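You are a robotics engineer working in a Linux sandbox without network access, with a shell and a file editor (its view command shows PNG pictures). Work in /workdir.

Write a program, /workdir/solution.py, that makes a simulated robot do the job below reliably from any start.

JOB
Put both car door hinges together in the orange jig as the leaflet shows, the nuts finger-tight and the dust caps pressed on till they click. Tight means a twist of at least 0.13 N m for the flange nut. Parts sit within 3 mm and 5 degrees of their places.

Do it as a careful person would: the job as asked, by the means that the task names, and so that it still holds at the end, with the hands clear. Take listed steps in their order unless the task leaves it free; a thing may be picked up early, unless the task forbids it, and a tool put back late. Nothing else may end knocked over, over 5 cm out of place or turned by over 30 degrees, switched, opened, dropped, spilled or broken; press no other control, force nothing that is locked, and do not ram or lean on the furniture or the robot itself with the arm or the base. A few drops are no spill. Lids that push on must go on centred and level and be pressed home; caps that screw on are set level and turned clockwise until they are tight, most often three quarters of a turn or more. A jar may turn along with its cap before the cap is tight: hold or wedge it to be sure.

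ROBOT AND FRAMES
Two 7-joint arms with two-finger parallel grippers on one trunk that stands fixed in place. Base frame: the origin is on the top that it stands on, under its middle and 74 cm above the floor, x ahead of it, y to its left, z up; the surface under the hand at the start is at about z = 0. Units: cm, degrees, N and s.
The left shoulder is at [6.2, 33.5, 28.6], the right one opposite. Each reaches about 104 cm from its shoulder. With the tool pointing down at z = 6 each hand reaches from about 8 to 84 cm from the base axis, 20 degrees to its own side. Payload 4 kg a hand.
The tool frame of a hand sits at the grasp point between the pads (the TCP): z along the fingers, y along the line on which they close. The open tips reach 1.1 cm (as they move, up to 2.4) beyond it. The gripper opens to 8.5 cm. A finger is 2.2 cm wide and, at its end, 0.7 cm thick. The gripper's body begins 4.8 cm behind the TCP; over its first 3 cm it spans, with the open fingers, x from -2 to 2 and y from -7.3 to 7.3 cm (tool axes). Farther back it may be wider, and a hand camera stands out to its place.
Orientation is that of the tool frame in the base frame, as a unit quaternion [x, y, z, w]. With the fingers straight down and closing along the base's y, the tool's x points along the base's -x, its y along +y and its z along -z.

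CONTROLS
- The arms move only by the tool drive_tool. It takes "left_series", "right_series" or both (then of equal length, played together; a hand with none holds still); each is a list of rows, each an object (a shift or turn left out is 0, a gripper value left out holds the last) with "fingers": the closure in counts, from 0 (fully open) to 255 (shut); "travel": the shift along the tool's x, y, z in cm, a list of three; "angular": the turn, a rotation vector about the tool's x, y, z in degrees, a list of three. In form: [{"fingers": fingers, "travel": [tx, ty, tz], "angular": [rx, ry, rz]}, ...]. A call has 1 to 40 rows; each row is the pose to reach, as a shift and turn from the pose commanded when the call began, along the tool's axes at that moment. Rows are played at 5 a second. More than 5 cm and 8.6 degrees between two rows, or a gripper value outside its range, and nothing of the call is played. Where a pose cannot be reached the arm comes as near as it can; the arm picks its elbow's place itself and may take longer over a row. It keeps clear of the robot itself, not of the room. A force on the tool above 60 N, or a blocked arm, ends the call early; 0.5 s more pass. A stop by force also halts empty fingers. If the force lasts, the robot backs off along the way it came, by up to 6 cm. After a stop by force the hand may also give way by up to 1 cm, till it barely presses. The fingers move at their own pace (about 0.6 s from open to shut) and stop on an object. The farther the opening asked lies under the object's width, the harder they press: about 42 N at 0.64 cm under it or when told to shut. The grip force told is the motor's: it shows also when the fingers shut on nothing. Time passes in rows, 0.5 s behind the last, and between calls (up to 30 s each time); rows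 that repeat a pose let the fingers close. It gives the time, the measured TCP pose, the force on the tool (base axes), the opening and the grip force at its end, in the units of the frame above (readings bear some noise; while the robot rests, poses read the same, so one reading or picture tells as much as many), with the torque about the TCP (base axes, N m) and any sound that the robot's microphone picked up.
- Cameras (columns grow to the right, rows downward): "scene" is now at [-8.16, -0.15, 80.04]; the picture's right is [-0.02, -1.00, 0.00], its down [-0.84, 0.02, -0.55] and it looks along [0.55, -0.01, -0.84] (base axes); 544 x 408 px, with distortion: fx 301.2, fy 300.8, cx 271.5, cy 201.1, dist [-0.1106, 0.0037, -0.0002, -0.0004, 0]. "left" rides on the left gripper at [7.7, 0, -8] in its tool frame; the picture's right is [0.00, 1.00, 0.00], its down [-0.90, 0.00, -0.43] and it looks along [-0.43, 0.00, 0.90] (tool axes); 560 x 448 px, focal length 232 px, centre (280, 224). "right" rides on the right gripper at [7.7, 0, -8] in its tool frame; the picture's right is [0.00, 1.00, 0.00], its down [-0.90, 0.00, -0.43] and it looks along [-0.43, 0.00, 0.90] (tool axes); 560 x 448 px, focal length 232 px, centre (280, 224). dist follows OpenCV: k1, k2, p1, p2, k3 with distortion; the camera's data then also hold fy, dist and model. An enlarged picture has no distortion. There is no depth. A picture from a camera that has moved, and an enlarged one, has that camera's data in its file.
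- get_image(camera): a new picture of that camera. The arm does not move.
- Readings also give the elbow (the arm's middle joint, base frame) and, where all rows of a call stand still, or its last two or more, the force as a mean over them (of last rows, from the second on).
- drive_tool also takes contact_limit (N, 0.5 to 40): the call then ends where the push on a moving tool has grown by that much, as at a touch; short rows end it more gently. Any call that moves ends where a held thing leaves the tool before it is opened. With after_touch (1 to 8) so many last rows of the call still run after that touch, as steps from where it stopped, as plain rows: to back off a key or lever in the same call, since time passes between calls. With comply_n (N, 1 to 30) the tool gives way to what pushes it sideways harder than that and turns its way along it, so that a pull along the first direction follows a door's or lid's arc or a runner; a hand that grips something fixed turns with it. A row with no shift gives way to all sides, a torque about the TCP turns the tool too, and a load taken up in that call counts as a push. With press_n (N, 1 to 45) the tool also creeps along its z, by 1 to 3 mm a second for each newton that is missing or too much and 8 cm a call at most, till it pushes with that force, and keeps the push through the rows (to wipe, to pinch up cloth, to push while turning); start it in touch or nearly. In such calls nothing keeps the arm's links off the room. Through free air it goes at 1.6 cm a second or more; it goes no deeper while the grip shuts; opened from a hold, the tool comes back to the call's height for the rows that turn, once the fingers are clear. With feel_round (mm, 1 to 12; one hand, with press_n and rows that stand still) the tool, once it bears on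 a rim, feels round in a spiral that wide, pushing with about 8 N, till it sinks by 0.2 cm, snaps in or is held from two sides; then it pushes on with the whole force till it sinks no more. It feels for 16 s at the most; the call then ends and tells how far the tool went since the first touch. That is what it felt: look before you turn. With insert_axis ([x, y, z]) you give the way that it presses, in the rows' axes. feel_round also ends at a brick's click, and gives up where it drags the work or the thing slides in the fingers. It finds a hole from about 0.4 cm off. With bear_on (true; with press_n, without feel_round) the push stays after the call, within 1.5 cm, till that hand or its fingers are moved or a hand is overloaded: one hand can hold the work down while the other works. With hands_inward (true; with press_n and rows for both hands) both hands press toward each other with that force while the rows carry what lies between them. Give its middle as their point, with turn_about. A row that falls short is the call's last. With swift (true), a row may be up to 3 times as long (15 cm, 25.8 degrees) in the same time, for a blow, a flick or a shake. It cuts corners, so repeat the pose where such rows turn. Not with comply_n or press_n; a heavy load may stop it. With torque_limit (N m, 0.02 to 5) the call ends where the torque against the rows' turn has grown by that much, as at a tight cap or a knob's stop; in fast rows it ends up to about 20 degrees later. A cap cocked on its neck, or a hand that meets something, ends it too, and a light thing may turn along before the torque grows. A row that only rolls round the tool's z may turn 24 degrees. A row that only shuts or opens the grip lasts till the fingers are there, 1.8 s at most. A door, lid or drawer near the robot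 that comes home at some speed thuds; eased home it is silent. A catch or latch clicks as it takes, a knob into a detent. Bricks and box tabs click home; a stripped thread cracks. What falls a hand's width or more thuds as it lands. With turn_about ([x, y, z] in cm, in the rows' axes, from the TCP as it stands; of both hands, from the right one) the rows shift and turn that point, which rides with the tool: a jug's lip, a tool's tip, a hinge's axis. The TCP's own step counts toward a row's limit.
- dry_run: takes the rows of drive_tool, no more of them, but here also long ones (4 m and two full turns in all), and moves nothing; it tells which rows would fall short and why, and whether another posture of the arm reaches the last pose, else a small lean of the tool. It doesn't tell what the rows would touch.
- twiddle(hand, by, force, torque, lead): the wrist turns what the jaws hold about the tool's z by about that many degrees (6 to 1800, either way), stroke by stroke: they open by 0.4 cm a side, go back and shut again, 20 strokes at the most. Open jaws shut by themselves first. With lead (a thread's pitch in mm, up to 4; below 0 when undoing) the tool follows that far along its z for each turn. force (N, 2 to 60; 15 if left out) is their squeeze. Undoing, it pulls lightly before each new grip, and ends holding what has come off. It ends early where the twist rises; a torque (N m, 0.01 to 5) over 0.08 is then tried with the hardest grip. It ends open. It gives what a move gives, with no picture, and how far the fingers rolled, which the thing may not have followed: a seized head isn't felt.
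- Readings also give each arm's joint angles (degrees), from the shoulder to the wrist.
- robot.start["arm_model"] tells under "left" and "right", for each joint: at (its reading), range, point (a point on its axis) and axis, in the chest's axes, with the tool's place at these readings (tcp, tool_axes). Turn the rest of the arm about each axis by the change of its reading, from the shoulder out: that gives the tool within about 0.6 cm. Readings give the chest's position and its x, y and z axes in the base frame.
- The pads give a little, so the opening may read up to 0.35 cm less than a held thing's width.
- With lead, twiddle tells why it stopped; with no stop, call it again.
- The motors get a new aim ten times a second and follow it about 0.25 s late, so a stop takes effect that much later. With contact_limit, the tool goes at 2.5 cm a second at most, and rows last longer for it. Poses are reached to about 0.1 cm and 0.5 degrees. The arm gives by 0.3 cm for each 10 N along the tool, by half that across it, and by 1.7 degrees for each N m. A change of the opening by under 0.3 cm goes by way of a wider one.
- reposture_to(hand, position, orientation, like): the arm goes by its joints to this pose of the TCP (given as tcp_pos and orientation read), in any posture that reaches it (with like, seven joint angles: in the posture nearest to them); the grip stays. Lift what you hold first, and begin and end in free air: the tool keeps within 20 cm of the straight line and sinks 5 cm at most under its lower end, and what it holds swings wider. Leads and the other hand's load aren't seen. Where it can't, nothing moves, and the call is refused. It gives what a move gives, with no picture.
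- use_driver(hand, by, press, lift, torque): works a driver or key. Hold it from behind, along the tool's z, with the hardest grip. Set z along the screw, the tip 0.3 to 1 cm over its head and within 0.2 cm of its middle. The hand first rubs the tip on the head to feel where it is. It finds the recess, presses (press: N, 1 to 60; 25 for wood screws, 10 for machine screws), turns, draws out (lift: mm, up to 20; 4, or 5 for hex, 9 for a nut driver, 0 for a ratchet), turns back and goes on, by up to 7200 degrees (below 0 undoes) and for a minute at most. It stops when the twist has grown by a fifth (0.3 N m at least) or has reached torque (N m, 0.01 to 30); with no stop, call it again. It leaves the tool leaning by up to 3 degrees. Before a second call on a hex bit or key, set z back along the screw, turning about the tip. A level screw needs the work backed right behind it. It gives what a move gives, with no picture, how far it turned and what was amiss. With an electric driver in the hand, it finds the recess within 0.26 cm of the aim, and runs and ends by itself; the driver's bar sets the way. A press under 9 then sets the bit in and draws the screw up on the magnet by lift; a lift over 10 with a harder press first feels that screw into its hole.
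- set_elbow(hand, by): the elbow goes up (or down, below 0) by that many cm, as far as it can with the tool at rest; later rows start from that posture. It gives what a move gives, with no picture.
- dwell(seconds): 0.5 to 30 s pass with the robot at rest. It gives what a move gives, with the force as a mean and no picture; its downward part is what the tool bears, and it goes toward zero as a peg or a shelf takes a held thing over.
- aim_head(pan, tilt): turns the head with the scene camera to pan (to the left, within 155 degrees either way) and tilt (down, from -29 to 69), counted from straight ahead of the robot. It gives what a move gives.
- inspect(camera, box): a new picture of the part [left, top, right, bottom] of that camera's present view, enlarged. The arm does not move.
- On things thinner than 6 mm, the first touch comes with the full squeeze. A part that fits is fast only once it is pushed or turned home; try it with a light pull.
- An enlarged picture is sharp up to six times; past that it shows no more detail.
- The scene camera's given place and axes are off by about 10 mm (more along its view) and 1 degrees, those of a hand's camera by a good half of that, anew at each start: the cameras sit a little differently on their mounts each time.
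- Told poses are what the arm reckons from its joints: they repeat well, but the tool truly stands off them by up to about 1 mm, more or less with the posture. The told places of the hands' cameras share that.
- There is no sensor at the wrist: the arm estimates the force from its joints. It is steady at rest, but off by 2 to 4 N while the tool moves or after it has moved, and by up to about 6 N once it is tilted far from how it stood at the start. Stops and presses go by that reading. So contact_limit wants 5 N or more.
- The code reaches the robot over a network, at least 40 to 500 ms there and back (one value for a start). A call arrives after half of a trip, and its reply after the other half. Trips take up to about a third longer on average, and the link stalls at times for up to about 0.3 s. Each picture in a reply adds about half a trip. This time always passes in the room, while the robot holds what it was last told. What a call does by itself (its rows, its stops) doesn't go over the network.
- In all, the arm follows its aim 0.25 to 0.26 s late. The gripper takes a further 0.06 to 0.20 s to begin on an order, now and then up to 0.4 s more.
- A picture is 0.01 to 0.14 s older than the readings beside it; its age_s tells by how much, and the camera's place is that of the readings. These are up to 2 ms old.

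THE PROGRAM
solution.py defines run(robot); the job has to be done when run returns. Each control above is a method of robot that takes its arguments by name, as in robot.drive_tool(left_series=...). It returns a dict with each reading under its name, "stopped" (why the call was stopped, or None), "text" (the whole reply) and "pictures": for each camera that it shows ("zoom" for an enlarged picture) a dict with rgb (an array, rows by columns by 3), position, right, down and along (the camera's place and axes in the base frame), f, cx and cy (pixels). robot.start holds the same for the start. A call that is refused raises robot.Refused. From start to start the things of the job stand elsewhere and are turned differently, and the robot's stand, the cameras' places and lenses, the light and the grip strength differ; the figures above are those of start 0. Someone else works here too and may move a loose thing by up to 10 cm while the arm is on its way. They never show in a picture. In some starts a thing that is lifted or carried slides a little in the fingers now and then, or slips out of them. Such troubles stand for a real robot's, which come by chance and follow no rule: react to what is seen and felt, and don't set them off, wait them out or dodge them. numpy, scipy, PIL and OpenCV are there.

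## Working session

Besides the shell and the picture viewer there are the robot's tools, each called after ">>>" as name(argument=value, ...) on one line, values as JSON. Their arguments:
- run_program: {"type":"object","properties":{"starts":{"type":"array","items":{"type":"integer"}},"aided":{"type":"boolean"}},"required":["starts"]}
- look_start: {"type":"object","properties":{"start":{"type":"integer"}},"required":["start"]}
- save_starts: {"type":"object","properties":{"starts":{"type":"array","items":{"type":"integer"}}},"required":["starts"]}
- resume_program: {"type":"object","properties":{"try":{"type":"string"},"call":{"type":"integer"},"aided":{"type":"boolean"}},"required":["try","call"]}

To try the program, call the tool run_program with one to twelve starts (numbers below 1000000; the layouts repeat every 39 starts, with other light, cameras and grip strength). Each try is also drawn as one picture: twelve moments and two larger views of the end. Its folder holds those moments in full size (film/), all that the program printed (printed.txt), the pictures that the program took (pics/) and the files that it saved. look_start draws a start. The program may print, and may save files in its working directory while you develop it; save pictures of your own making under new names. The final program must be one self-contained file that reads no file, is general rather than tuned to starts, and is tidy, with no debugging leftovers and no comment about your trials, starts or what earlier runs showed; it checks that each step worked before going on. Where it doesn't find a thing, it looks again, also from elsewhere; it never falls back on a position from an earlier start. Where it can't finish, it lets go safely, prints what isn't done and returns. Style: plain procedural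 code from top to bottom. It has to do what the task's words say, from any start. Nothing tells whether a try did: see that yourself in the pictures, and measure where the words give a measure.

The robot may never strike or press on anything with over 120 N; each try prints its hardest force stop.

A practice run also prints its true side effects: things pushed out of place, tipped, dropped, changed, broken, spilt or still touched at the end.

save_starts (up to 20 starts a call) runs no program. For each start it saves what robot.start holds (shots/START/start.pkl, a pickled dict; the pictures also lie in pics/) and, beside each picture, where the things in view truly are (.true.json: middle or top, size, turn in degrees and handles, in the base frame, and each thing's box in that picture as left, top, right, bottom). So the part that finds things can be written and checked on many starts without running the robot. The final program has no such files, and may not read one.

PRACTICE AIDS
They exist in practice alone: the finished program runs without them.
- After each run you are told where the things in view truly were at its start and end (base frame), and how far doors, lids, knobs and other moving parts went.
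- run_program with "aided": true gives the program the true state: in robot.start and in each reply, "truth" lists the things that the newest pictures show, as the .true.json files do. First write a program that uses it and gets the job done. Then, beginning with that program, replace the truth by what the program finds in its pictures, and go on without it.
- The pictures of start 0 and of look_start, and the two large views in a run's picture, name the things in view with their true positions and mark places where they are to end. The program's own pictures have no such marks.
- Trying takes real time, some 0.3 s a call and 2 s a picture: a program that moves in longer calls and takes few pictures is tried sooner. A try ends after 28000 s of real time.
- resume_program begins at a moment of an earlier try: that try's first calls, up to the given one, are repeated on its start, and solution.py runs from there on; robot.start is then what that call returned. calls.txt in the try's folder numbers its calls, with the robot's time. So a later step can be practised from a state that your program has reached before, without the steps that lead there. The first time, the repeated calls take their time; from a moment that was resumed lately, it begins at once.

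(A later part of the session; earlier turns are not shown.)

>>> run_program(starts=[353,354,355,356,358,359,362,364,366,367,369,370])

```text
start 353: the program ran to its end; ended at 1341 s after 552 calls; force stops 0; side effects: none; picture: runs/032_start353/film.png
truly, at the start (base frame, cm): body leaf middle [14.7, 19.3, 2.2], turned 138.0 degrees; blue dotted door leaf middle [43.6, 6.8, 2.0], turned -155.0 degrees; flanged bush middle [29.2, 24.3, 2.0], turned 116.0 degrees; flanged bush middle [31.6, 19.5, 2.0], turned 116.0 degrees; body leaf middle [19.4, 3.2, 2.2], turned 132.0 degrees; yellow dotted door leaf middle [20.1, -19.3, 2.0], turned 92.0 degrees; flanged bush middle [30.5, -26.0, 2.0], turned 103.0 degrees; flanged bush middle [31.7, -31.3, 2.0], turned 103.0 degrees; flange nut middle [29.5, 34.9, 0.5], turned -167.0 degrees; dust cap middle [21.1, 10.9, 0.8], turned 93.0 degrees; flange nut middle [43.6, -9.2, 0.5], turned -114.0 degrees; dust cap middle [21.7, -29.5, 0.8], turned 105.0 degrees; peg board middle [32.8, 23.1, 1.1], turned -64.0 degrees; peg board middle [33.8, -28.1, 1.1], turned -77.0 degrees; leaflet middle [61.8, 11.1, 13.3], turned -95.0 degrees
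truly, at the end (base frame, cm): body leaf middle [29.5, -5.0, 4.4], turned -90.0 degrees; blue dotted door leaf middle [27.2, 6.5, 5.6], turned -89.0 degrees; flanged bush middle [28.8, 5.0, 3.7], turned 132.0 degrees; flanged bush middle [28.8, 5.0, 4.9], turned 77.0 degrees; body leaf middle [29.4, 5.0, 4.4], turned -90.0 degrees; yellow dotted door leaf middle [27.3, -6.4, 5.6], turned -90.0 degrees; flanged bush middle [28.8, -5.0, 4.9], turned 51.0 degrees; flange nut middle [28.8, -5.0, 5.9], turned -153.0 degrees; dust cap middle [28.8, 5.0, 6.5], turned 77.0 degrees; flange nut middle [28.8, 5.0, 5.9], turned -32.0 degrees; dust cap middle [28.8, -5.0, 6.5], turned 93.0 degrees
89 mode ('left flange nut', 1)
339 Trying anew: DROP nut.
544 Trying anew: there was no way to grasp the nut.
562 Trying anew: the nut is not where it was.
641 Trying anew: stopped in row 6 (left hand): the held thing left the tool; the commanded pose is now the measured one.
804 Trying anew: stopped in row 3 (left hand): the held thing left the tool; the commanded pose is now the measured one.
1341 Both hinges are together.
end 1340.7 real 2152

start 354: the program ran to its end; ended at 1685 s after 491 calls; force stops 0; side effects: none; picture: runs/032_start354/film.png
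truly, at the start (base frame, cm): body leaf middle [37.6, 6.1, 2.2], turned -71.0 degrees; blue dotted door leaf middle [18.2, -0.9, 2.0], turned -11.0 degrees; flanged bush middle [33.4, 20.7, 2.0], turned 103.0 degrees; flanged bush middle [34.6, 15.5, 2.0], turned 103.0 degrees; body leaf middle [39.8, -19.0, 2.2], turned -50.0 degrees; yellow dotted door leaf middle [25.0, -25.5, 2.0], turned 103.0 degrees; flanged bush middle [24.3, -38.6, 2.0], turned 108.0 degrees; flanged bush middle [26.0, -43.7, 2.0], turned 108.0 degrees; flange nut middle [44.8, -2.7, 0.5], turned -144.0 degrees; dust cap middle [26.1, 13.2, 0.8], turned 77.0 degrees; flange nut middle [41.4, -37.0, 0.5], turned -99.0 degrees; dust cap middle [6.7, -22.4, 0.8], turned 160.0 degrees; leaflet middle [63.6, -12.4, 13.3], turned -97.0 degrees; peg board middle [36.6, 18.7, 1.1], turned -77.0 degrees; peg board middle [27.7, -40.3, 1.1], turned -72.0 degrees
truly, at the end (base frame, cm): body leaf middle [29.5, 0.0, 4.4], turned -90.0 degrees; blue dotted door leaf middle [27.3, 1.5, 5.6], turned -89.0 degrees; flanged bush middle [28.8, 0.0, 3.7], turned 149.0 degrees; flanged bush middle [28.8, 0.0, 4.9], turned 92.0 degrees; body leaf middle [29.4, -9.9, 4.4], turned -90.0 degrees; yellow dotted door leaf middle [27.2, -11.4, 5.6], turned -90.0 degrees; flanged bush middle [28.8, -10.0, 4.9], turned 62.0 degrees; flange nut middle [28.8, 0.0, 5.9], turned 165.0 degrees; dust cap middle [28.8, 0.0, 6.5], turned 47.0 degrees; flange nut middle [28.8, -9.9, 5.9], turned -77.0 degrees; dust cap middle [28.8, -9.9, 6.5], turned -110.0 degrees
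109 mode (None, 1)
246 Trying anew: stopped in row 8 (left hand): the held thing left the tool; the commanded pose is now the measured one.
923 forced take apart
1685 Both hinges are together.
end 1685.1 real 2555

start 355: the program ran to its end; ended at 1596 s after 738 calls; force stops 0; side effects: none; picture: runs/032_start355/film.png
truly, at the start (base frame, cm): body leaf middle [38.0, 38.5, 2.2], turned -96.0 degrees; blue dotted door leaf middle [11.5, 11.3, 2.0], turned 131.0 degrees; flanged bush middle [23.1, 32.4, 2.0], turned 110.0 degrees; flanged bush middle [24.9, 27.3, 2.0], turned 110.0 degrees; body leaf middle [35.5, -2.4, 2.2], turned 158.0 degrees; yellow dotted door leaf middle [4.7, -10.4, 2.0], turned -31.0 degrees; flanged bush middle [20.6, -16.7, 2.0], turned 94.0 degrees; flanged bush middle [21.0, -22.1, 2.0], turned 94.0 degrees; flange nut middle [36.5, 12.0, 0.5], turned 103.0 degrees; dust cap middle [29.0, 34.9, 1.6], turned 93.0 degrees; flange nut middle [6.9, -22.9, 0.5], turned 54.0 degrees; dust cap middle [11.4, 1.3, 0.8], turned 152.0 degrees; leaflet middle [58.8, 2.6, 13.3], turned -87.0 degrees; peg board middle [23.5, -19.3, 1.1], turned -86.0 degrees
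truly, at the end (base frame, cm): body leaf middle [24.4, 0.0, 4.4], turned -90.0 degrees; blue dotted door leaf middle [22.2, 11.4, 5.6], turned -90.0 degrees; flanged bush middle [23.8, 10.0, 3.7], turned 135.0 degrees; flanged bush middle [23.8, 10.0, 4.9], turned 59.0 degrees; body leaf middle [24.4, 10.0, 4.4], turned -90.0 degrees; yellow dotted door leaf middle [22.2, -1.4, 5.6], turned -90.0 degrees; flanged bush middle [23.8, 0.0, 4.9], turned 59.0 degrees; flange nut middle [25.2, 13.4, 4.4], turned 70.0 degrees; dust cap middle [29.0, 34.9, 1.6], turned 93.0 degrees; flange nut middle [23.8, 10.0, 6.3], turned 10.0 degrees; peg board middle [26.6, 30.7, 1.1], turned -70.0 degrees; peg board middle [23.5, -19.2, 1.1], turned -86.0 degrees; leaflet middle [58.8, 2.6, 13.3], turned -87.0 degrees
99 mode ('left flange nut', -1)
422 Trying anew: DROP nut.
513 Trying anew: the nut is not where it was.
571 Trying anew: the nut is not where it was.
652 Trying anew: the nut is not where it was.
954 Trying anew: the nut is not where it was.
1244 Trying anew: the nut is not where it was.
1568 Trying anew: the left arm fell short.
1570 Trying anew: the left arm has no clear way.
1573 Trying anew: the left arm has no clear way.
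1574 Trying anew: the left arm has no clear way.
1575 Trying anew: the left arm has no clear way.
1576 Trying anew: the left arm has no clear way.
1578 Trying anew: the left arm has no clear way.
1579 Trying anew: the left arm has no clear way.
1580 Trying anew: the left arm has no clear way.
1581 Trying anew: the left arm has no clear way.
1582 Trying anew: the left arm has no clear way.
1584 Trying anew: the left arm has no clear way.
1585 Trying anew: the left arm has no clear way.
1586 Trying anew: the left arm has no clear way.
1587 Trying anew: the left arm has no clear way.
1588 Trying anew: the left arm has no clear way.
1590 Trying anew: the left arm has no clear way.
1591 Trying anew: the left arm has no clear way.
1592 Trying anew: the left arm has no clear way.
1593 Trying anew: the left arm has no clear way.
1594 Trying anew: the left arm has no clear way.
1594 Stopped: the left flange nut could not be fitted.
1596 Not done: left flange nut, right flange nut, left dust cap, right dust cap
end 1595.5 real 2420

start 356: the program ran to its end; ended at 1207 s after 444 calls; force stops 0; side effects: none; picture: runs/032_start356/film.png
truly, at the start (base frame, cm): body leaf middle [40.4, 11.4, 2.2], turned -85.0 degrees; blue dotted door leaf middle [12.5, -11.2, 2.0], turned 129.0 degrees; flanged bush middle [14.9, 26.6, 2.0], turned 111.0 degrees; flanged bush middle [16.9, 21.5, 2.0], turned 111.0 degrees; body leaf middle [16.3, -27.3, 2.2], turned 156.0 degrees; yellow dotted door leaf middle [46.4, -38.9, 2.0], turned 64.0 degrees; flanged bush middle [28.6, -33.0, 2.0], turned 87.0 degrees; flanged bush middle [28.3, -38.4, 2.0], turned 87.0 degrees; flange nut middle [17.1, 2.8, 0.5], turned 55.0 degrees; dust cap middle [32.3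, 7.0, 0.8], turned -29.0 degrees; flange nut middle [19.1, -37.1, 0.5], turned 166.0 degrees; dust cap middle [40.0, 0.3, 0.8], turned -22.0 degrees; leaflet middle [62.7, -8.0, 13.3], turned -98.0 degrees; peg board middle [18.4, 25.0, 1.1], turned -69.0 degrees; peg board middle [31.2, -35.9, 1.1], turned -93.0 degrees
truly, at the end (base frame, cm): body leaf middle [29.4, -5.0, 4.4], turned -90.0 degrees; blue dotted door leaf middle [27.2, -3.5, 5.6], turned -89.0 degrees; flanged bush middle [28.8, -5.0, 4.9], turned 93.0 degrees; body leaf middle [29.4, -15.0, 4.4], turned -89.0 degrees; yellow dotted door leaf middle [27.3, -16.4, 5.6], turned -89.0 degrees; flanged bush middle [28.8, -15.0, 4.9], turned 28.0 degrees; dust cap middle [28.8, -5.0, 6.5], turned -29.0 degrees; dust cap middle [28.8, -15.0, 6.5], turned -95.0 degrees
109 mode ('left dust cap', 1)
1008 Trying anew: DROP cap.
1206 Both hinges are together.
end 1206.4 real 1832

start 358: the program ran to its end; ended at 1538 s after 556 calls; force stops 0; side effects: none; picture: runs/032_start358/film.png
truly, at the start (base frame, cm): body leaf middle [33.0, -18.5, 2.2], turned -113.0 degrees; blue dotted door leaf middle [41.2, 6.0, 2.0], turned -151.0 degrees; flanged bush middle [36.4, 35.6, 2.0], turned 102.0 degrees; flanged bush middle [37.6, 30.3, 2.0], turned 102.0 degrees; body leaf middle [8.4, -19.1, 2.2], turned -109.0 degrees; yellow dotted door leaf middle [23.4, -19.2, 2.0], turned -131.0 degrees; flanged bush middle [22.9, -33.7, 2.0], turned 108.0 degrees; flanged bush middle [24.6, -38.9, 2.0], turned 108.0 degrees; flange nut middle [21.8, 44.2, 0.5], turned -146.0 degrees; dust cap middle [37.5, 18.1, 0.8], turned -128.0 degrees; flange nut middle [19.2, 0.5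, 0.5], turned 7.0 degrees; dust cap middle [37.2, -34.9, 0.8], turned -127.0 degrees; leaflet middle [60.7, 2.0, 13.3], turned -94.0 degrees; peg board middle [26.3, -35.5, 1.1], turned -72.0 degrees; peg board middle [39.6, 33.5, 1.1], turned -78.0 degrees
truly, at the end (base frame, cm): body leaf middle [29.5, 5.0, 4.4], turned -90.0 degrees; blue dotted door leaf middle [27.2, 6.5, 5.6], turned -89.0 degrees; flanged bush middle [28.8, 5.0, 3.7], turned 89.0 degrees; flanged bush middle [28.8, 5.0, 4.9], turned 90.0 degrees; body leaf middle [29.5, -5.0, 4.4], turned -90.0 degrees; yellow dotted door leaf middle [27.3, -6.4, 5.6], turned -90.0 degrees; flanged bush middle [28.8, -5.0, 4.9], turned -156.0 degrees; flange nut middle [28.8, 5.0, 5.9], turned -166.0 degrees; dust cap middle [28.8, 5.0, 6.5], turned -173.0 degrees; dust cap middle [28.8, -5.0, 6.5], turned -52.0 degrees
103 mode ('left flange nut', 1)
518 Trying anew: DROP nut.
783 Trying anew: there was no way to grasp the nut.
827 Trying anew: there was no way to grasp the nut.
1538 Both hinges are together.
end 1537.8 real 2267

start 359: the program ran to its end; ended at 1462 s after 620 calls; force stops 0; side effects: none; picture: runs/032_start359/film.png
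truly, at the start (base frame, cm): body leaf middle [45.4, 32.9, 2.2], turned -157.0 degrees; blue dotted door leaf middle [41.2, -6.0, 2.0], turned 160.0 degrees; flanged bush middle [18.7, 28.4, 2.0], turned 73.0 degrees; flanged bush middle [17.2, 23.2, 2.0], turned 73.0 degrees; body leaf middle [15.0, -5.5, 2.2], turned 128.0 degrees; yellow dotted door leaf middle [44.6, -21.8, 2.0], turned 154.0 degrees; flanged bush middle [29.7, -36.9, 2.0], turned 113.0 degrees; flanged bush middle [31.8, -41.9, 2.0], turned 113.0 degrees; flange nut middle [18.4, 5.5, 0.5], turned -11.0 degrees; dust cap middle [10.0, 3.8, 0.8], turned 113.0 degrees; flange nut middle [26.6, -22.7, 0.5], turned 149.0 degrees; dust cap middle [22.5, -34.0, 0.8], turned -13.0 degrees; leaflet middle [65.0, -4.9, 13.3], turned -94.0 degrees; peg board middle [20.6, 25.0, 1.1], turned -107.0 degrees; peg board middle [33.2, -38.3, 1.1], turned -67.0 degrees
truly, at the end (base frame, cm): body leaf middle [29.5, -10.0, 4.4], turned -90.0 degrees; blue dotted door leaf middle [27.3, 1.5, 5.6], turned -89.0 degrees; flanged bush middle [28.8, 0.0, 4.9], turned 58.0 degrees; body leaf middle [29.5, 0.0, 4.4], turned -90.0 degrees; yellow dotted door leaf middle [27.3, -11.5, 5.6], turned -90.0 degrees; flanged bush middle [28.8, -10.0, 4.9], turned 105.0 degrees; dust cap middle [28.8, 0.0, 6.5], turned 145.0 degrees; dust cap middle [28.8, -10.0, 6.5], turned -58.0 degrees
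101 mode ('left flange nut', 1)
436 Trying anew: DROP nut.
652 Trying anew: there was no way to grasp the nut.
1462 Both hinges are together.
end 1461.6 real 2243

start 362: the program ran to its end; ended at 1471 s after 460 calls; force stops 0; side effects: none; picture: runs/032_start362/film.png
truly, at the start (base frame, cm): body leaf middle [8.3, -9.7, 2.2], turned -122.0 degrees; blue dotted door leaf middle [42.6, -15.4, 2.0], turned 95.0 degrees; flanged bush middle [20.9, 15.7, 2.0], turned 121.0 degrees; flanged bush middle [23.7, 11.0, 2.0], turned 121.0 degrees; body leaf middle [35.5, -52.0, 2.2], turned 31.0 degrees; yellow dotted door leaf middle [33.2, -29.8, 2.0], turned -121.0 degrees; flanged bush middle [17.3, -34.3, 2.0], turned 104.0 degrees; flanged bush middle [18.6, -39.5, 2.0], turned 104.0 degrees; flange nut middle [40.6, -7.9, 0.5], turned 143.0 degrees; dust cap middle [31.1, 31.9, 0.8], turned -101.0 degrees; flange nut middle [28.3, -49.7, 0.5], turned 137.0 degrees; dust cap middle [39.7, -22.3, 0.8], turned 36.0 degrees; leaflet middle [62.3, -8.5, 13.3], turned -95.0 degrees; peg board middle [24.6, 14.7, 1.1], turned -59.0 degrees; peg board middle [20.6, -36.2, 1.1], turned -76.0 degrees
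truly, at the end (base frame, cm): body leaf middle [29.5, -5.0, 4.4], turned -90.0 degrees; blue dotted door leaf middle [27.3, -3.5, 5.6], turned -90.0 degrees; flanged bush middle [28.8, -5.0, 3.7], turned 121.0 degrees; flanged bush middle [28.8, -4.9, 4.9], turned 89.0 degrees; body leaf middle [29.5, -15.0, 4.4], turned -90.0 degrees; yellow dotted door leaf middle [27.3, -16.4, 5.6], turned -89.0 degrees; flanged bush middle [28.8, -15.0, 4.9], turned 79.0 degrees; flange nut middle [28.8, -5.0, 5.9], turned 144.0 degrees; dust cap middle [28.8, -15.0, 6.5], turned -131.0 degrees; dust cap middle [28.8, -5.0, 6.5], turned 101.0 degrees
105 mode (None, 1)
251 Trying anew: stopped in row 12 (right hand): the held thing left the tool; the commanded pose is now the measured one.
878 forced take apart
1471 Both hinges are together.
end 1471.1 real 2354

start 364: the program ran to its end; ended at 2072 s after 775 calls; force stops 0; side effects: none; picture: runs/032_start364/film.png
truly, at the start (base frame, cm): body leaf middle [43.2, 20.5, 2.2], turned 102.0 degrees; blue dotted door leaf middle [14.7, 20.8, 2.0], turned -53.0 degrees; flanged bush middle [18.4, 39.0, 2.0], turned 108.0 degrees; body leaf middle [12.4, -8.9, 2.2], turned -46.0 degrees; yellow dotted door leaf middle [48.3, -18.3, 2.0], turned 131.0 degrees; flanged bush middle [25.6, -15.5, 2.0], turned 65.0 degrees; flanged bush middle [23.3, -20.4, 2.0], turned 65.0 degrees; flange nut middle [36.9, 22.4, 0.5], turned 157.0 degrees; dust cap middle [41.5, 6.7, 0.8], turned 53.0 degrees; flange nut middle [40.5, -4.3, 0.5], turned 4.0 degrees; dust cap middle [40.2, -28.0, 0.8], turned 166.0 degrees; peg board middle [20.1, 42.4, 1.1], turned -72.0 degrees; leaflet middle [61.3,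 15.2, 13.3], turned -85.0 degrees; peg board middle [26.9, -19.1, 1.1], turned -115.0 degrees
truly, at the end (base frame, cm): body leaf middle [29.5, 15.0, 4.4], turned -90.0 degrees; blue dotted door leaf middle [27.3, 16.5, 5.6], turned -89.0 degrees; flanged bush middle [28.8, 5.0, 4.9], turned -159.0 degrees; body leaf middle [29.5, 5.0, 4.4], turned -90.0 degrees; yellow dotted door leaf middle [27.3, 3.5, 5.6], turned -90.0 degrees; flange nut middle [28.8, 15.0, 5.9], turned 134.0 degrees; dust cap middle [41.5, 6.7, 0.8], turned 53.0 degrees; flange nut middle [29.9, 17.7, 4.3], turned 0.0 degrees; dust cap middle [40.2, -28.0, 0.8], turned 166.0 degrees; peg board middle [20.0, 42.5, 1.1], turned -72.0 degrees; leaflet middle [61.3, 15.2, 13.3], turned -85.0 degrees
97 mode ('right flange nut', -1)
264 Trying anew: stopped in row 1 (left hand): the held thing left the tool; the commanded pose is now the measured one.
738 Trying anew: DROP nut.
961 Trying anew: no nut was found.
1011 Trying anew: the nut is not where it was.
1061 Trying anew: the nut is not where it was.
1151 Trying anew: the nut is not where it was.
1317 Trying anew: the nut is not where it was.
1616 Trying anew: the nut is not where it was.
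1941 Trying anew: the nut is not where it was.
2049 Trying anew: the nut is not where it was.
2049 Traceback (most recent call last):
  File "solution.py", line 2090, in run
    try: _run(R())
         ~~~~^^^^^
  File "solution.py", line 2007, in run
    install(cell, *to_do(cell)[0])
    ~~~~~~~^^^^^^^^^^^^^^^^^^^^^^^
  File "solution.py", line 2120, in install
    return _install0(cell, name, side, kind, place)
  File "solution.py", line 2034, in g
    r = f(*a, **k)
  File "solution.py", line 1989, in install
    jobs[name] = fetch(cell, kind, seat(cell, side, place), attempt % 8 < 6)
                 ~~~~~^^^^^^^^^^^^^^^^^^^^^^^^^^^^^^^^^^^^^^^^^^^^^^^^^^^^^^
  File "solution.py", line 1960, in fetch
    search(cell, [kind], cell['lost'].get(kind, goal[:3, 3]), 12 if kind in cell['lost'] else 45)
    ~~~~~~^^^^^^^^^^^^^^^^^^^^^^^^^^^^^^^^^^^^^^^^^^^^^^^^^^^^^^^^^^^^^^^^^^^^^^^^^^^^^^^^^^^^^^^
  File "solution.py", line 1285, in search
    hand = aim_at(cell, point, distance, cell['hands'], shun=eyes)
  File "solution.py", line 828, in aim_at
    move(cell, hand, way, gap=8.5, rest=3)
    ~~~~^^^^^^^^^^^^^^^^^^^^^^^^^^^^^^^^^^
  File "solution.py", line 678, in move
    stop = glide(cell, hand, poses, **options)
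  File "solution.py", line 668, in glide
    if command(cell, 'drive_tool', **{hand + '_series': rows}, **options)['stopped']:
       ~~~~~~~^^^^^^^^^^^^^^^^^^^^^^^^^^^^^^^^^^^^^^^^^^^^^^^^^^^^^^^^^^^
  File "solution.py", line 2104, in command
    raise KeyError('time cap')
KeyError: 'time cap'

end 2048.9 real 2932

start 366: the program ran to its end; ended at 1228 s after 472 calls; force stops 0; side effects: none; picture: runs/032_start366/film.png
truly, at the start (base frame, cm): body leaf middle [42.6, 4.4, 2.2], turned -5.0 degrees; blue dotted door leaf middle [28.3, 34.1, 2.0], turned -59.0 degrees; flanged bush middle [37.1, 20.6, 2.0], turned 97.0 degrees; flanged bush middle [37.8, 15.3, 2.0], turned 97.0 degrees; body leaf middle [4.1, -13.5, 2.2], turned 85.0 degrees; yellow dotted door leaf middle [37.5, -11.1, 2.0], turned -173.0 degrees; flanged bush middle [34.9, -36.1, 2.0], turned 119.0 degrees; flanged bush middle [37.5, -40.8, 2.0], turned 119.0 degrees; flange nut middle [18.8, 1.1, 0.5], turned -34.0 degrees; dust cap middle [15.4, 28.9, 0.8], turned -167.0 degrees; flange nut middle [40.5, -24.5, 0.5], turned -9.0 degrees; dust cap middle [22.7, -51.1, 0.8], turned -135.0 degrees; leaflet middle [61.9, -18.8, 13.3], turned -97.0 degrees; peg board middle [40.2, 18.3, 1.1], turned -83.0 degrees; peg board middle [38.6, -37.2, 1.1], turned -61.0 degrees
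truly, at the end (base frame, cm): body leaf middle [29.5, -5.0, 4.4], turned -90.0 degrees; blue dotted door leaf middle [27.3, -3.5, 5.6], turned -89.0 degrees; flanged bush middle [28.8, -5.0, 3.7], turned 32.0 degrees; flanged bush middle [28.8, -5.0, 4.9], turned 80.0 degrees; body leaf middle [29.5, -15.0, 4.4], turned -90.0 degrees; yellow dotted door leaf middle [27.3, -16.4, 5.6], turned -89.0 degrees; flanged bush middle [28.8, -15.0, 4.9], turned 121.0 degrees; flange nut middle [28.8, -5.0, 5.9], turned -77.0 degrees; dust cap middle [28.8, -5.0, 6.5], turned -111.0 degrees; flange nut middle [28.8, -15.0, 5.9], turned 15.0 degrees; dust cap middle [28.8, -15.0, 6.5], turned -165.0 degrees
100 mode ('right flange nut', -1)
636 Trying anew: DROP nut.
853 forced take apart
944 mishap the right arm fell short
947 Trying anew: the right arm has no clear way.
948 Trying anew: the right arm has no clear way.
950 Trying anew: the right arm has no clear way.
951 Trying anew: the right arm has no clear way.
952 Trying anew: the right arm has no clear way.
954 Trying anew: the right arm has no clear way.
955 Trying anew: the right arm has no clear way.
957 Trying anew: the right arm has no clear way.
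958 Trying anew: the right arm has no clear way.
959 Trying anew: the right arm has no clear way.
961 Trying anew: the right arm has no clear way.
962 Trying anew: the right arm has no clear way.
964 Trying anew: the right arm has no clear way.
965 Trying anew: the right arm has no clear way.
966 Trying anew: the right arm has no clear way.
968 Trying anew: the right arm has no clear way.
969 Trying anew: the right arm has no clear way.
971 Trying anew: the right arm has no clear way.
972 Trying anew: the right arm has no clear way.
1228 Both hinges are together.
end 1227.7 real 1883

start 367: the program ran to its end; ended at 1927 s after 834 calls; force stops 0; side effects: none; picture: runs/032_start367/film.png
truly, at the start (base frame, cm): body leaf middle [30.6, 9.1, 2.2], turned 93.0 degrees; blue dotted door leaf middle [41.8, 7.7, 2.0], turned 47.0 degrees; flanged bush middle [19.7, 22.7, 2.0], turned 126.0 degrees; flanged bush middle [22.8, 18.4, 2.0], turned 126.0 degrees; body leaf middle [11.1, -19.0, 2.2], turned -63.0 degrees; yellow dotted door leaf middle [27.0, -28.9, 2.0], turned -110.0 degrees; flanged bush middle [21.5, -39.3, 2.0], turned 105.0 degrees; flanged bush middle [22.9, -44.6, 2.0], turned 105.0 degrees; flange nut middle [40.1, -14.6, 0.5], turned 82.0 degrees; dust cap middle [31.3, 32.7, 0.8], turned 81.0 degrees; flange nut middle [45.3, -21.8, 0.5], turned 75.0 degrees; dust cap middle [48.3, -37.0, 0.8], turned -153.0 degrees; leaflet middle [63.5, -4.6, 13.3], turned -96.0 degrees; peg board middle [23.4, 22.1, 1.1], turned -54.0 degrees; peg board middle [24.8, -41.2, 1.1], turned -75.0 degrees
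truly, at the end (base frame, cm): body leaf middle [29.5, -5.0, 4.4], turned -89.0 degrees; blue dotted door leaf middle [27.3, -3.6, 5.6], turned -90.0 degrees; flanged bush middle [28.8, -5.0, 3.7], turned -17.0 degrees; flanged bush middle [28.8, -5.0, 4.9], turned 126.0 degrees; body leaf middle [29.5, -15.0, 4.4], turned -90.0 degrees; yellow dotted door leaf middle [27.3, -16.4, 5.6], turned -90.0 degrees; flanged bush middle [28.9, -15.0, 4.9], turned 76.0 degrees; flange nut middle [28.8, -5.0, 5.9], turned 103.0 degrees; dust cap middle [31.3, 32.7, 0.8], turned 81.0 degrees; flange nut middle [30.0, -17.8, 5.8], turned 73.0 degrees; dust cap middle [48.3, -37.0, 0.8], turned -153.0 degrees; peg board middle [24.8, -41.2, 1.1], turned -75.0 degrees; leaflet middle [63.5, -4.6, 13.3], turned -96.0 degrees; peg board middle [23.4, 22.1, 1.1], turned -54.0 degrees
97 mode ('right flange nut', 1)
693 Trying anew: DROP nut.
866 Trying anew: the nut is not where it was.
1057 Trying anew: the nut is not where it was.
1264 Trying anew: the nut is not where it was.
1465 Trying anew: the nut is not where it was.
1667 Trying anew: the nut is not where it was.
1900 ry: _run(R())
         ~~~~^^^^^
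  File "solution.py", line 2007, in run
    install(cell, *to_do(cell)[0])
    ~~~~~~~^^^^^^^^^^^^^^^^^^^^^^^
  File "solution.py", line 2120, in install
    return _install0(cell, name, side, kind, place)
  File "solution.py", line 2034, in g
    r = f(*a, **k)
  File "solution.py", line 1989, in install
    jobs[name] = fetch(cell, kind, seat(cell, side, place), attempt % 8 < 6)
                 ~~~~~^^^^^^^^^^^^^^^^^^^^^^^^^^^^^^^^^^^^^^^^^^^^^^^^^^^^^^
  File "solution.py", line 1968, in fetch
    job = pick_up(cell, part, goal) if blocking is None or blocking is part else pick_up(cell, blocking)
          ~~~~~~~^^^^^^^^^^^^^^^^^^
  File "solution.py", line 1650, in pick_up
    part, job = approach(cell, part, goal)
                ~~~~~~~~^^^^^^^^^^^^^^^^^^
  File "solution.py", line 1642, in approach
    travel(cell, hand, hover, gap=8.5)
    ~~~~~~^^^^^^^^^^^^^^^^^^^^^^^^^^^^
  File "solution.py", line 2131, in travel
    return _travel0(cell, hand, goal, **options)
  File "solution.py", line 743, in travel
    return move(cell, hand, way, rest=3, **options)
  File "solution.py", line 678, in move
    stop = glide(cell, hand, poses, **options)
  File "solution.py", line 668, in glide
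    if command(cell, 'drive_tool', **{hand + '_series': rows}, **options)['stopped']:
       ~~~~~~~^^^^^^^^^^^^^^^^^^^^^^^^^^^^^^^^^^^^^^^^^^^^^^^^^^^^^^^^^^^
  File "solution.py", line 2104, in command
    raise KeyError('time cap')
KeyError: 'time cap'

end 1899.8 real 2903

start 369: the program ran to its end; ended at 1309 s after 466 calls; force stops 0; side effects: none; picture: runs/032_start369/film.png
truly, at the start (base frame, cm): body leaf middle [45.4, 5.6, 2.2], turned 115.0 degrees; blue dotted door leaf middle [40.5, -9.2, 2.0], turned 158.0 degrees; flanged bush middle [21.3, 24.5, 2.0], turned 70.0 degrees; flanged bush middle [19.5, 19.5, 2.0], turned 70.0 degrees; body leaf middle [28.8, -21.4, 2.2], turned -168.0 degrees; yellow dotted door leaf middle [47.5, -27.5, 2.0], turned -137.0 degrees; flanged bush middle [20.5, -31.3, 2.0], turned 104.0 degrees; flanged bush middle [21.8, -36.5, 2.0], turned 104.0 degrees; flange nut middle [39.2, 0.1, 0.5], turned 160.0 degrees; dust cap middle [22.8, 31.5, 0.8], turned -103.0 degrees; flange nut middle [16.6, 2.3, 0.5], turned -21.0 degrees; dust cap middle [48.4, -10.0, 0.8], turned 6.0 degrees; leaflet middle [62.7, 4.5, 13.3], turned -87.0 degrees; peg board middle [22.9, 21.1, 1.1], turned -110.0 degrees; peg board middle [23.8, -33.3, 1.1], turned -76.0 degrees
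truly, at the end (base frame, cm): body leaf middle [29.5, 5.0, 4.4], turned -90.0 degrees; blue dotted door leaf middle [27.2, 6.5, 5.6], turned -90.0 degrees; flanged bush middle [28.8, 5.0, 4.9], turned 57.0 degrees; body leaf middle [29.4, -5.0, 4.4], turned -90.0 degrees; yellow dotted door leaf middle [27.3, -6.4, 5.6], turned -90.0 degrees; flanged bush middle [28.8, -5.0, 4.9], turned 90.0 degrees; flange nut middle [28.8, 5.0, 5.9], turned 163.0 degrees; dust cap middle [28.8, -5.0, 6.5], turned 107.0 degrees; dust cap middle [28.8, 5.0, 6.5], turned 66.0 degrees
103 mode (None, 1)
943 forced take apart
1034 mishap the right arm fell short
1038 Trying anew: the right arm has no clear way.
1040 Trying anew: the right arm has no clear way.
1042 Trying anew: the right arm has no clear way.
1044 Trying anew: the right arm has no clear way.
1046 Trying anew: the right arm has no clear way.
1048 Trying anew: the right arm has no clear way.
1050 Trying anew: the right arm has no clear way.
1053 Trying anew: the right arm has no clear way.
1055 Trying anew: the right arm has no clear way.
1057 Trying anew: the right arm has no clear way.
1059 Trying anew: the right arm has no clear way.
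1061 Trying anew: the right arm has no clear way.
1063 Trying anew: the right arm has no clear way.
1065 Trying anew: the right arm has no clear way.
1068 Trying anew: the right arm has no clear way.
1070 Trying anew: the right arm has no clear way.
1072 Trying anew: the right arm has no clear way.
1074 Trying anew: the right arm has no clear way.
1076 Trying anew: the right arm has no clear way.
1309 Both hinges are together.
end 1309.1 real 1915

start 370: the program ran to its end; ended at 1962 s after 698 calls; force stops 0; side effects: none; picture: runs/032_start370/film.png
truly, at the start (base frame, cm): body leaf middle [17.9, 27.8, 2.2], turned -172.0 degrees; blue dotted door leaf middle [13.5, 15.0, 2.0], turned -47.0 degrees; flanged bush middle [33.9, 31.9, 2.0], turned 75.0 degrees; flanged bush middle [32.5, 26.7, 2.0], turned 75.0 degrees; body leaf middle [50.4, -17.2, 2.2], turned -108.0 degrees; yellow dotted door leaf middle [25.7, -10.3, 2.0], turned 95.0 degrees; flanged bush middle [22.0, -22.4, 2.0], turned 62.0 degrees; flanged bush middle [19.4, -27.1, 2.0], turned 62.0 degrees; flange nut middle [29.6, 38.3, 0.5], turned -161.0 degrees; dust cap middle [38.3, 10.2, 0.8], turned -83.0 degrees; flange nut middle [41.5, 5.6, 0.5], turned 124.0 degrees; dust cap middle [44.4, -8.4, 0.8], turned -148.0 degrees; leaflet middle [61.5, 11.3, 13.3], turned -85.0 degrees; peg board middle [35.8, 28.6, 1.1], turned -105.0 degrees; peg board middle [23.1, -26.0, 1.1], turned -118.0 degrees
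truly, at the end (base frame, cm): body leaf middle [29.4, 15.0, 4.4], turned -90.0 degrees; blue dotted door leaf middle [27.2, 16.5, 5.6], turned -90.0 degrees; flanged bush middle [28.8, 15.1, 3.7], turned 15.0 degrees; flanged bush middle [28.8, 15.0, 4.9], turned 75.0 degrees; body leaf middle [29.4, 5.0, 4.4], turned -91.0 degrees; yellow dotted door leaf middle [27.3, 3.6, 5.6], turned -90.0 degrees; flange nut middle [28.8, 5.1, 5.9], turned 118.0 degrees; dust cap middle [38.3, 10.2, 0.8], turned -83.0 degrees; flange nut middle [28.8, 15.0, 5.9], turned 179.0 degrees; dust cap middle [44.4, -8.4, 0.8], turned -148.0 degrees; peg board middle [35.8, 28.6, 1.1], turned -105.0 degrees; leaflet middle [61.5, 11.3, 13.3], turned -85.0 degrees; peg board middle [23.1, -26.0, 1.1], turned -118.0 degrees
120 mode ('left flange nut', 1)
155 Trying anew: the fingers closed to 0.0 cm on the body.
515 Trying anew: DROP nut.
1083 Trying anew: there was no way to grasp the nut.
1212 Trying anew: the fingers met something above the nut.
1250 Trying anew: the fingers met something above the nut.
1274 Trying anew: the fingers met something above the nut.
1399 Trying anew: stopped in row 1 (right hand): the held thing left the tool; the commanded pose is now the measured one.
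1722 Trying anew: the nut is not where it was.
1957 Traceback (most recent call last):
  File "solution.py", line 2090, in run
    try: _run(R())
         ~~~~^^^^^
  File "solution.py", line 2007, in run
    install(cell, *to_do(cell)[0])
    ~~~~~~~^^^^^^^^^^^^^^^^^^^^^^^
  File "solution.py", line 2120, in install
    return _install0(cell, name, side, kind, place)
  File "solution.py", line 2034, in g
    r = f(*a, **k)
  File "solution.py", line 1989, in install
    jobs[name] = fetch(cell, kind, seat(cell, side, place), attempt % 8 < 6)
                 ~~~~~^^^^^^^^^^^^^^^^^^^^^^^^^^^^^^^^^^^^^^^^^^^^^^^^^^^^^^
  File "solution.py", line 1968, in fetch
    job = pick_up(cell, part, goal) if blocking is None or blocking is part else pick_up(cell, blocking)
          ~~~~~~~^^^^^^^^^^^^^^^^^^
  File "solution.py", line 1658, in pick_up
    move(cell, hand, [above(job['grasp'], HOVER), above(job['grasp'], 4.5)], gap=job['gap'], rest=3)
    ~~~~^^^^^^^^^^^^^^^^^^^^^^^^^^^^^^^^^^^^^^^^^^^^^^^^^^^^^^^^^^^^^^^^^^^^^^^^^^^^^^^^^^^^^^^^^^^^
  File "solution.py", line 678, in move
    stop = glide(cell, hand, poses, **options)
  File "solution.py", line 668, in glide
    if command(cell, 'drive_tool', **{hand + '_series': rows}, **options)['stopped']:
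       ~~~~~~~^^^^^^^^^^^^^^^^^^^^^^^^^^^^^^^^^^^^^^^^^^^^^^^^^^^^^^^^^^^
  File "solution.py", line 2104, in command
    raise KeyError('time cap')
KeyError: 'time cap'

end 1957.2 real 2901
```

```bash
cd /workdir; for s in 355 366 369; do echo == $s; n=$(grep -n "fell short" runs/032_start$s/log.txt | head -1 | cut -d: -f1); sed -n $((n-9)),$((n+9))p runs/032_start$s/log.txt | cut -c1-330; done
```

```text
== 355
2255 1481.8 drive l 8  [23.68, 9.92, 16.36] F [2.0, -1.0, 2.0] g 8.53 J [33, 12, -23, 126, 7, 44, 90]  
2257 1483.5 drive l 5  [23.62, 9.88, 12.88] F [1.0, 1.0, 0.0] g 2.83 J [34, 16, -22, 129, 9, 36, 87]  
2259 1487.1 drive l 15 {'contact_limit': 8} [23.67, 9.91, 8.37] F [0.0, 1.0, 2.0] g 2.83 J [38, 23, -18, 132, 16, 26, 81]  
2259 1487.1   lower -> -0.0 [-0.01, -0.01]
2261 1488.3 drive l 1  [23.66, 9.93, 8.38] F [1.0, 2.0, 2.0] g 1.87 J [38, 23, -18, 132, 16, 26, 81]  
2373 1564.0 twidd l 0 {'by': -1800, 'force': 20, 'torque': 0.8, 'lead': -1.5} [23.81, 9.95, 8.77] F [3.0, -1.0, 1.0] g 2.91 J [95, 30, 58, 134, -42, 38, -165]  fingers rolled: -1030.0 | strokes: 6
2375 1565.3 drive l 1  [23.81, 9.95, 8.77] F [3.0, -1.0, 1.0] g 2.6 J [95, 30, 58, 134, -42, 38, -165]  
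2376 1566.4 drive l 2  [23.76, 9.97, 12.76] F [2.0, -1.0, 1.0] g 2.6 J [106, 28, 73, 131, -38, 47, -168]  
2377 1568.0 drive l 11  [23.73, 9.92, 12.86] F [2.0, -1.0, 1.0] g 2.89 J [111, 46, 94, 131, -52, 65, -176]  left hand out of reach, approached as far as the arm can: row 5 (row 5: the arm would meet the robot's body; short by 0.0 cm and 8.0 degrees)
2377 1568.0 >> Trying anew: the left arm fell short.
2377 1569.2 drive l 3  [23.74, 9.92, 12.95] F [1.0, -0.0, 2.0] g 2.91 J [111, 46, 94, 131, -52, 65, -176]  
2377 1569.2 INSTALL nut -1 call 655
2378 1569.2    dry left hand would fall short: row 2, 3, 4, 5, 6 (row 2: the arm would meet the robot's body; short by 0.8 cm and 6.0 degrees; another posture of the arm reaches the last pose)
2378 1569.2    dry left hand would fall short: row 2, 3, 4, 5, 6, 7, 8, 9, 10, 11, 12, 13, 14, 15, 16, 17, 18, 19, 20, 21, 22, 23, 24, 25, 26 (row 2: the arm would meet the robot's body; short by 2.5 cm and 7.0 degrees; another posture of the arm reaches the last pose)
2379 1570.3 drive l 7  [23.74, 9.93, 12.95] F [1.0, -0.0, 1.0] g 2.91 J [111, 46, 94, 131, -52, 65, -176]  left hand out of reach, approached as far as the arm can: row 1 (row 1: the arm would meet the robot's body; short by 4.1 cm and 0.0 degrees)
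2379 1570.3    dry left hand would fall short: row 2, 3, 4, 5, 6 (row 2: the arm would meet the robot's body; short by 0.9 cm and 6.0 degrees; another posture of the arm reaches the last pose)
2379 1570.3 >> Trying anew: the left arm has no clear way.
2380 1571.6 drive l 3  [23.72, 9.93, 13.05] F [1.0, 0.0, 1.0] g 2.91 J [112, 46, 94, 131, -51, 65, -176]  
2381 1571.6    dry left hand would fall short: row 2, 3, 4, 5, 6 (row 2: the arm would meet the robot's body; short by 0.8 cm and 6.0 degrees; another posture of the arm reaches the last pose)
== 366
1344 856.3 drive r 8  [28.92, -4.89, 16.33] F [-1.0, 0.0, 0.0] g 8.52 J [70, 19, 25, 115, -10, 48, -70]  
1346 858.0 drive r 5  [28.78, -5.08, 12.9] F [-0.0, -0.0, 0.0] g 2.88 J [68, 22, 23, 118, -14, 42, -66]  
1349 861.7 drive r 15 {'contact_limit': 8} [28.82, -4.93, 8.33] F [-0.0, 0.0, 1.0] g 2.88 J [66, 28, 20, 121, -16, 34, -64]  
1349 861.7   lower -> -0.04 [0.01, 0.09]
1351 863.0 drive r 1  [28.78, -4.98, 8.35] F [-1.0, -0.0, 1.0] g 1.92 J [66, 28, 20, 121, -17, 34, -64]  
1487 939.2 twidd r 0 {'by': -1800, 'force': 20, 'torque': 0.8, 'lead': -1.5} [28.78, -5.03, 8.79] F [1.0, 1.0, 1.0] g 2.92 J [6, 49, -69, 119, 57, 56, 163]  fingers rolled: -1020.0 | strokes: 6
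1489 940.5 drive r 1  [28.78, -5.03, 8.79] F [1.0, 1.0, 1.0] g 2.6 J [6, 49, -69, 119, 57, 56, 163]  
1490 941.6 drive r 2  [28.85, -5.11, 12.79] F [-0.0, 1.0, 0.0] g 2.6 J [3, 45, -74, 116, 51, 60, 167]  
1492 943.9 drive r 12  [28.74, -5.05, 12.84] F [-0.0, 1.0, 1.0] g 2.84 J [12, 91, -121, 116, 76, 117, 175]  right hand out of reach, approached as far as the arm can: row 6 (row 6: joint 6, 7 at its end (1 is at the shoulder); short by 0.1 cm and 8.0 degrees)
1492 943.9 >> mishap the right arm fell short
1493 945.2 drive r 3  [28.73, -5.06, 13.02] F [-0.0, 0.0, 1.0] g 2.84 J [12, 90, -121, 116, 75, 117, 175]  
1493 945.2 INSTALL nut -1 call 300
1493 945.2    dry right hand would fall short: row 2, 3, 4, 5, 6 (row 2: joint 6, 7 at its end (1 is at the shoulder); short by 0.8 cm and 5.0 degrees; another posture of the arm reaches the last pose)
1494 945.2    dry right hand would fall short: row 2, 3, 4, 5, 6, 7, 8, 9, 10, 11, 12, 13, 14, 15, 16, 17, 18, 19 (row 2: joint 6, 7 at its end (1 is at the shoulder); short by 3.3 cm and 4.0 degrees; another posture of the arm reaches the last pose)
1495 946.6 drive r 7  [28.57, -5.08, 18.23] F [-0.0, -0.0, 1.0] g 2.84 J [13, 84, -124, 112, 69, 118, 175]  right hand out of reach, approached as far as the arm can: row 2 (row 2: joint 6, 7 at its end (1 is at the shoulder); short by 3.1 cm and 0.0 degrees)
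1495 946.6    dry right hand would fall short: row 2, 3, 4, 5, 6 (row 2: joint 6, 7 at its end (1 is at the shoulder); short by 0.5 cm and 6.0 degrees; another posture of the arm reaches the last pose)
1495 946.6 >> Trying anew: the right arm has no clear way.
1495 946.6    dry right hand would fall short: row 2, 3, 4, 5, 6 (row 2: joint 6, 7 at its end (1 is at the shoulder); short by 0.5 cm and 6.0 degrees; another posture of the arm reaches the last pose)
1496 946.6    dry right hand would fall short: row 2, 3, 4, 5, 6, 7, 8, 9, 10, 11, 12, 13, 14, 15, 16, 17, 18 (row 2: joint 6, 7 at its end (1 is at the shoulder); short by 3.3 cm and 4.0 degrees; another posture of the arm reaches the last pose)
== 369
1455 946.5 drive r 4  [28.81, -5.01, 16.34] F [-1.0, 2.0, -1.0] g 8.53 J [61, 18, 13, 115, -5, 47, -75]  
1456 948.4 drive r 5  [28.73, -4.96, 12.86] F [-2.0, 2.0, -1.0] g 2.87 J [60, 22, 12, 118, -7, 41, -74]  
1458 952.3 drive r 15 {'contact_limit': 8} [28.76, -4.95, 8.39] F [-2.0, 1.0, 0.0] g 2.87 J [58, 28, 10, 120, -9, 33, -72]  
1458 952.3   lower -> 0.02 [0.03, 0.0]
1460 953.9 drive r 1  [28.79, -4.97, 8.4] F [-1.0, 0.0, 1.0] g 1.88 J [59, 27, 11, 121, -8, 33, -72]  
1576 1029.7 twidd r 0 {'by': -1800, 'force': 20, 'torque': 0.8, 'lead': -1.5} [28.84, -5.04, 8.83] F [-4.0, 0.0, -1.0] g 2.93 J [6, 50, -70, 119, 58, 57, 162]  fingers rolled: -1020.0 | strokes: 6
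1577 1030.7 drive r 1  [28.83, -5.04, 8.83] F [-4.0, 0.0, -1.0] g 2.61 J [6, 50, -70, 119, 58, 57, 162]  
1578 1032.0 drive r 2  [28.8, -5.05, 12.86] F [-0.0, 1.0, -2.0] g 2.61 J [4, 46, -75, 116, 52, 62, 166]  
1580 1034.3 drive r 12  [28.75, -5.0, 12.83] F [-1.0, 1.0, -0.0] g 2.93 J [12, 90, -121, 116, 76, 117, 175]  right hand out of reach, approached as far as the arm can: row 6 (row 6: joint 6, 7 at its end (1 is at the shoulder); short by 0.1 cm and 8.0 degrees)
1580 1034.3 >> mishap the right arm fell short
1581 1035.8 drive r 3  [28.72, -5.01, 13.02] F [-1.0, 0.0, -1.0] g 2.93 J [12, 90, -121, 116, 76, 117, 175]  
1581 1035.8 INSTALL nut 1 call 313
1582 1035.8    dry right hand would fall short: row 2, 3, 4, 5, 6 (row 2: joint 6, 7 at its end (1 is at the shoulder); short by 0.8 cm and 6.0 degrees; another posture of the arm reaches the last pose)
1582 1035.8    dry right hand would fall short: row 2, 3, 4, 5, 6, 7, 8, 9, 10, 11, 12, 13, 14, 15, 16, 17, 18, 19 (row 2: joint 6, 7 at its end (1 is at the shoulder); short by 3.3 cm and 4.0 degrees; another posture of the arm reaches the last pose)
1583 1037.7 drive r 7  [28.5, -4.99, 18.21] F [-1.0, 1.0, -2.0] g 2.93 J [13, 84, -124, 112, 69, 118, 175]  right hand out of reach, approached as far as the arm can: row 2 (row 2: joint 6, 7 at its end (1 is at the shoulder); short by 3.1 cm and 0.0 degrees)
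1583 1037.7    dry right hand would fall short: row 2, 3, 4, 5, 6 (row 2: joint 6, 7 at its end (1 is at the shoulder); short by 0.4 cm and 6.0 degrees; another posture of the arm reaches the last pose)
1583 1037.7 >> Trying anew: the right arm has no clear way.
1584 1037.7    dry right hand would fall short: row 2, 3, 4, 5, 6 (row 2: joint 6, 7 at its end (1 is at the shoulder); short by 0.4 cm and 6.0 degrees; another posture of the arm reaches the last pose)
1584 1037.7    dry right hand would fall short: row 2, 3, 4, 5, 6, 7, 8, 9, 10, 11, 12, 13, 14, 15, 16, 17, 18 (row 2: joint 6, 7 at its end (1 is at the shoulder); short by 3.3 cm and 4.0 degrees; another posture of the arm reaches the last pose)
```

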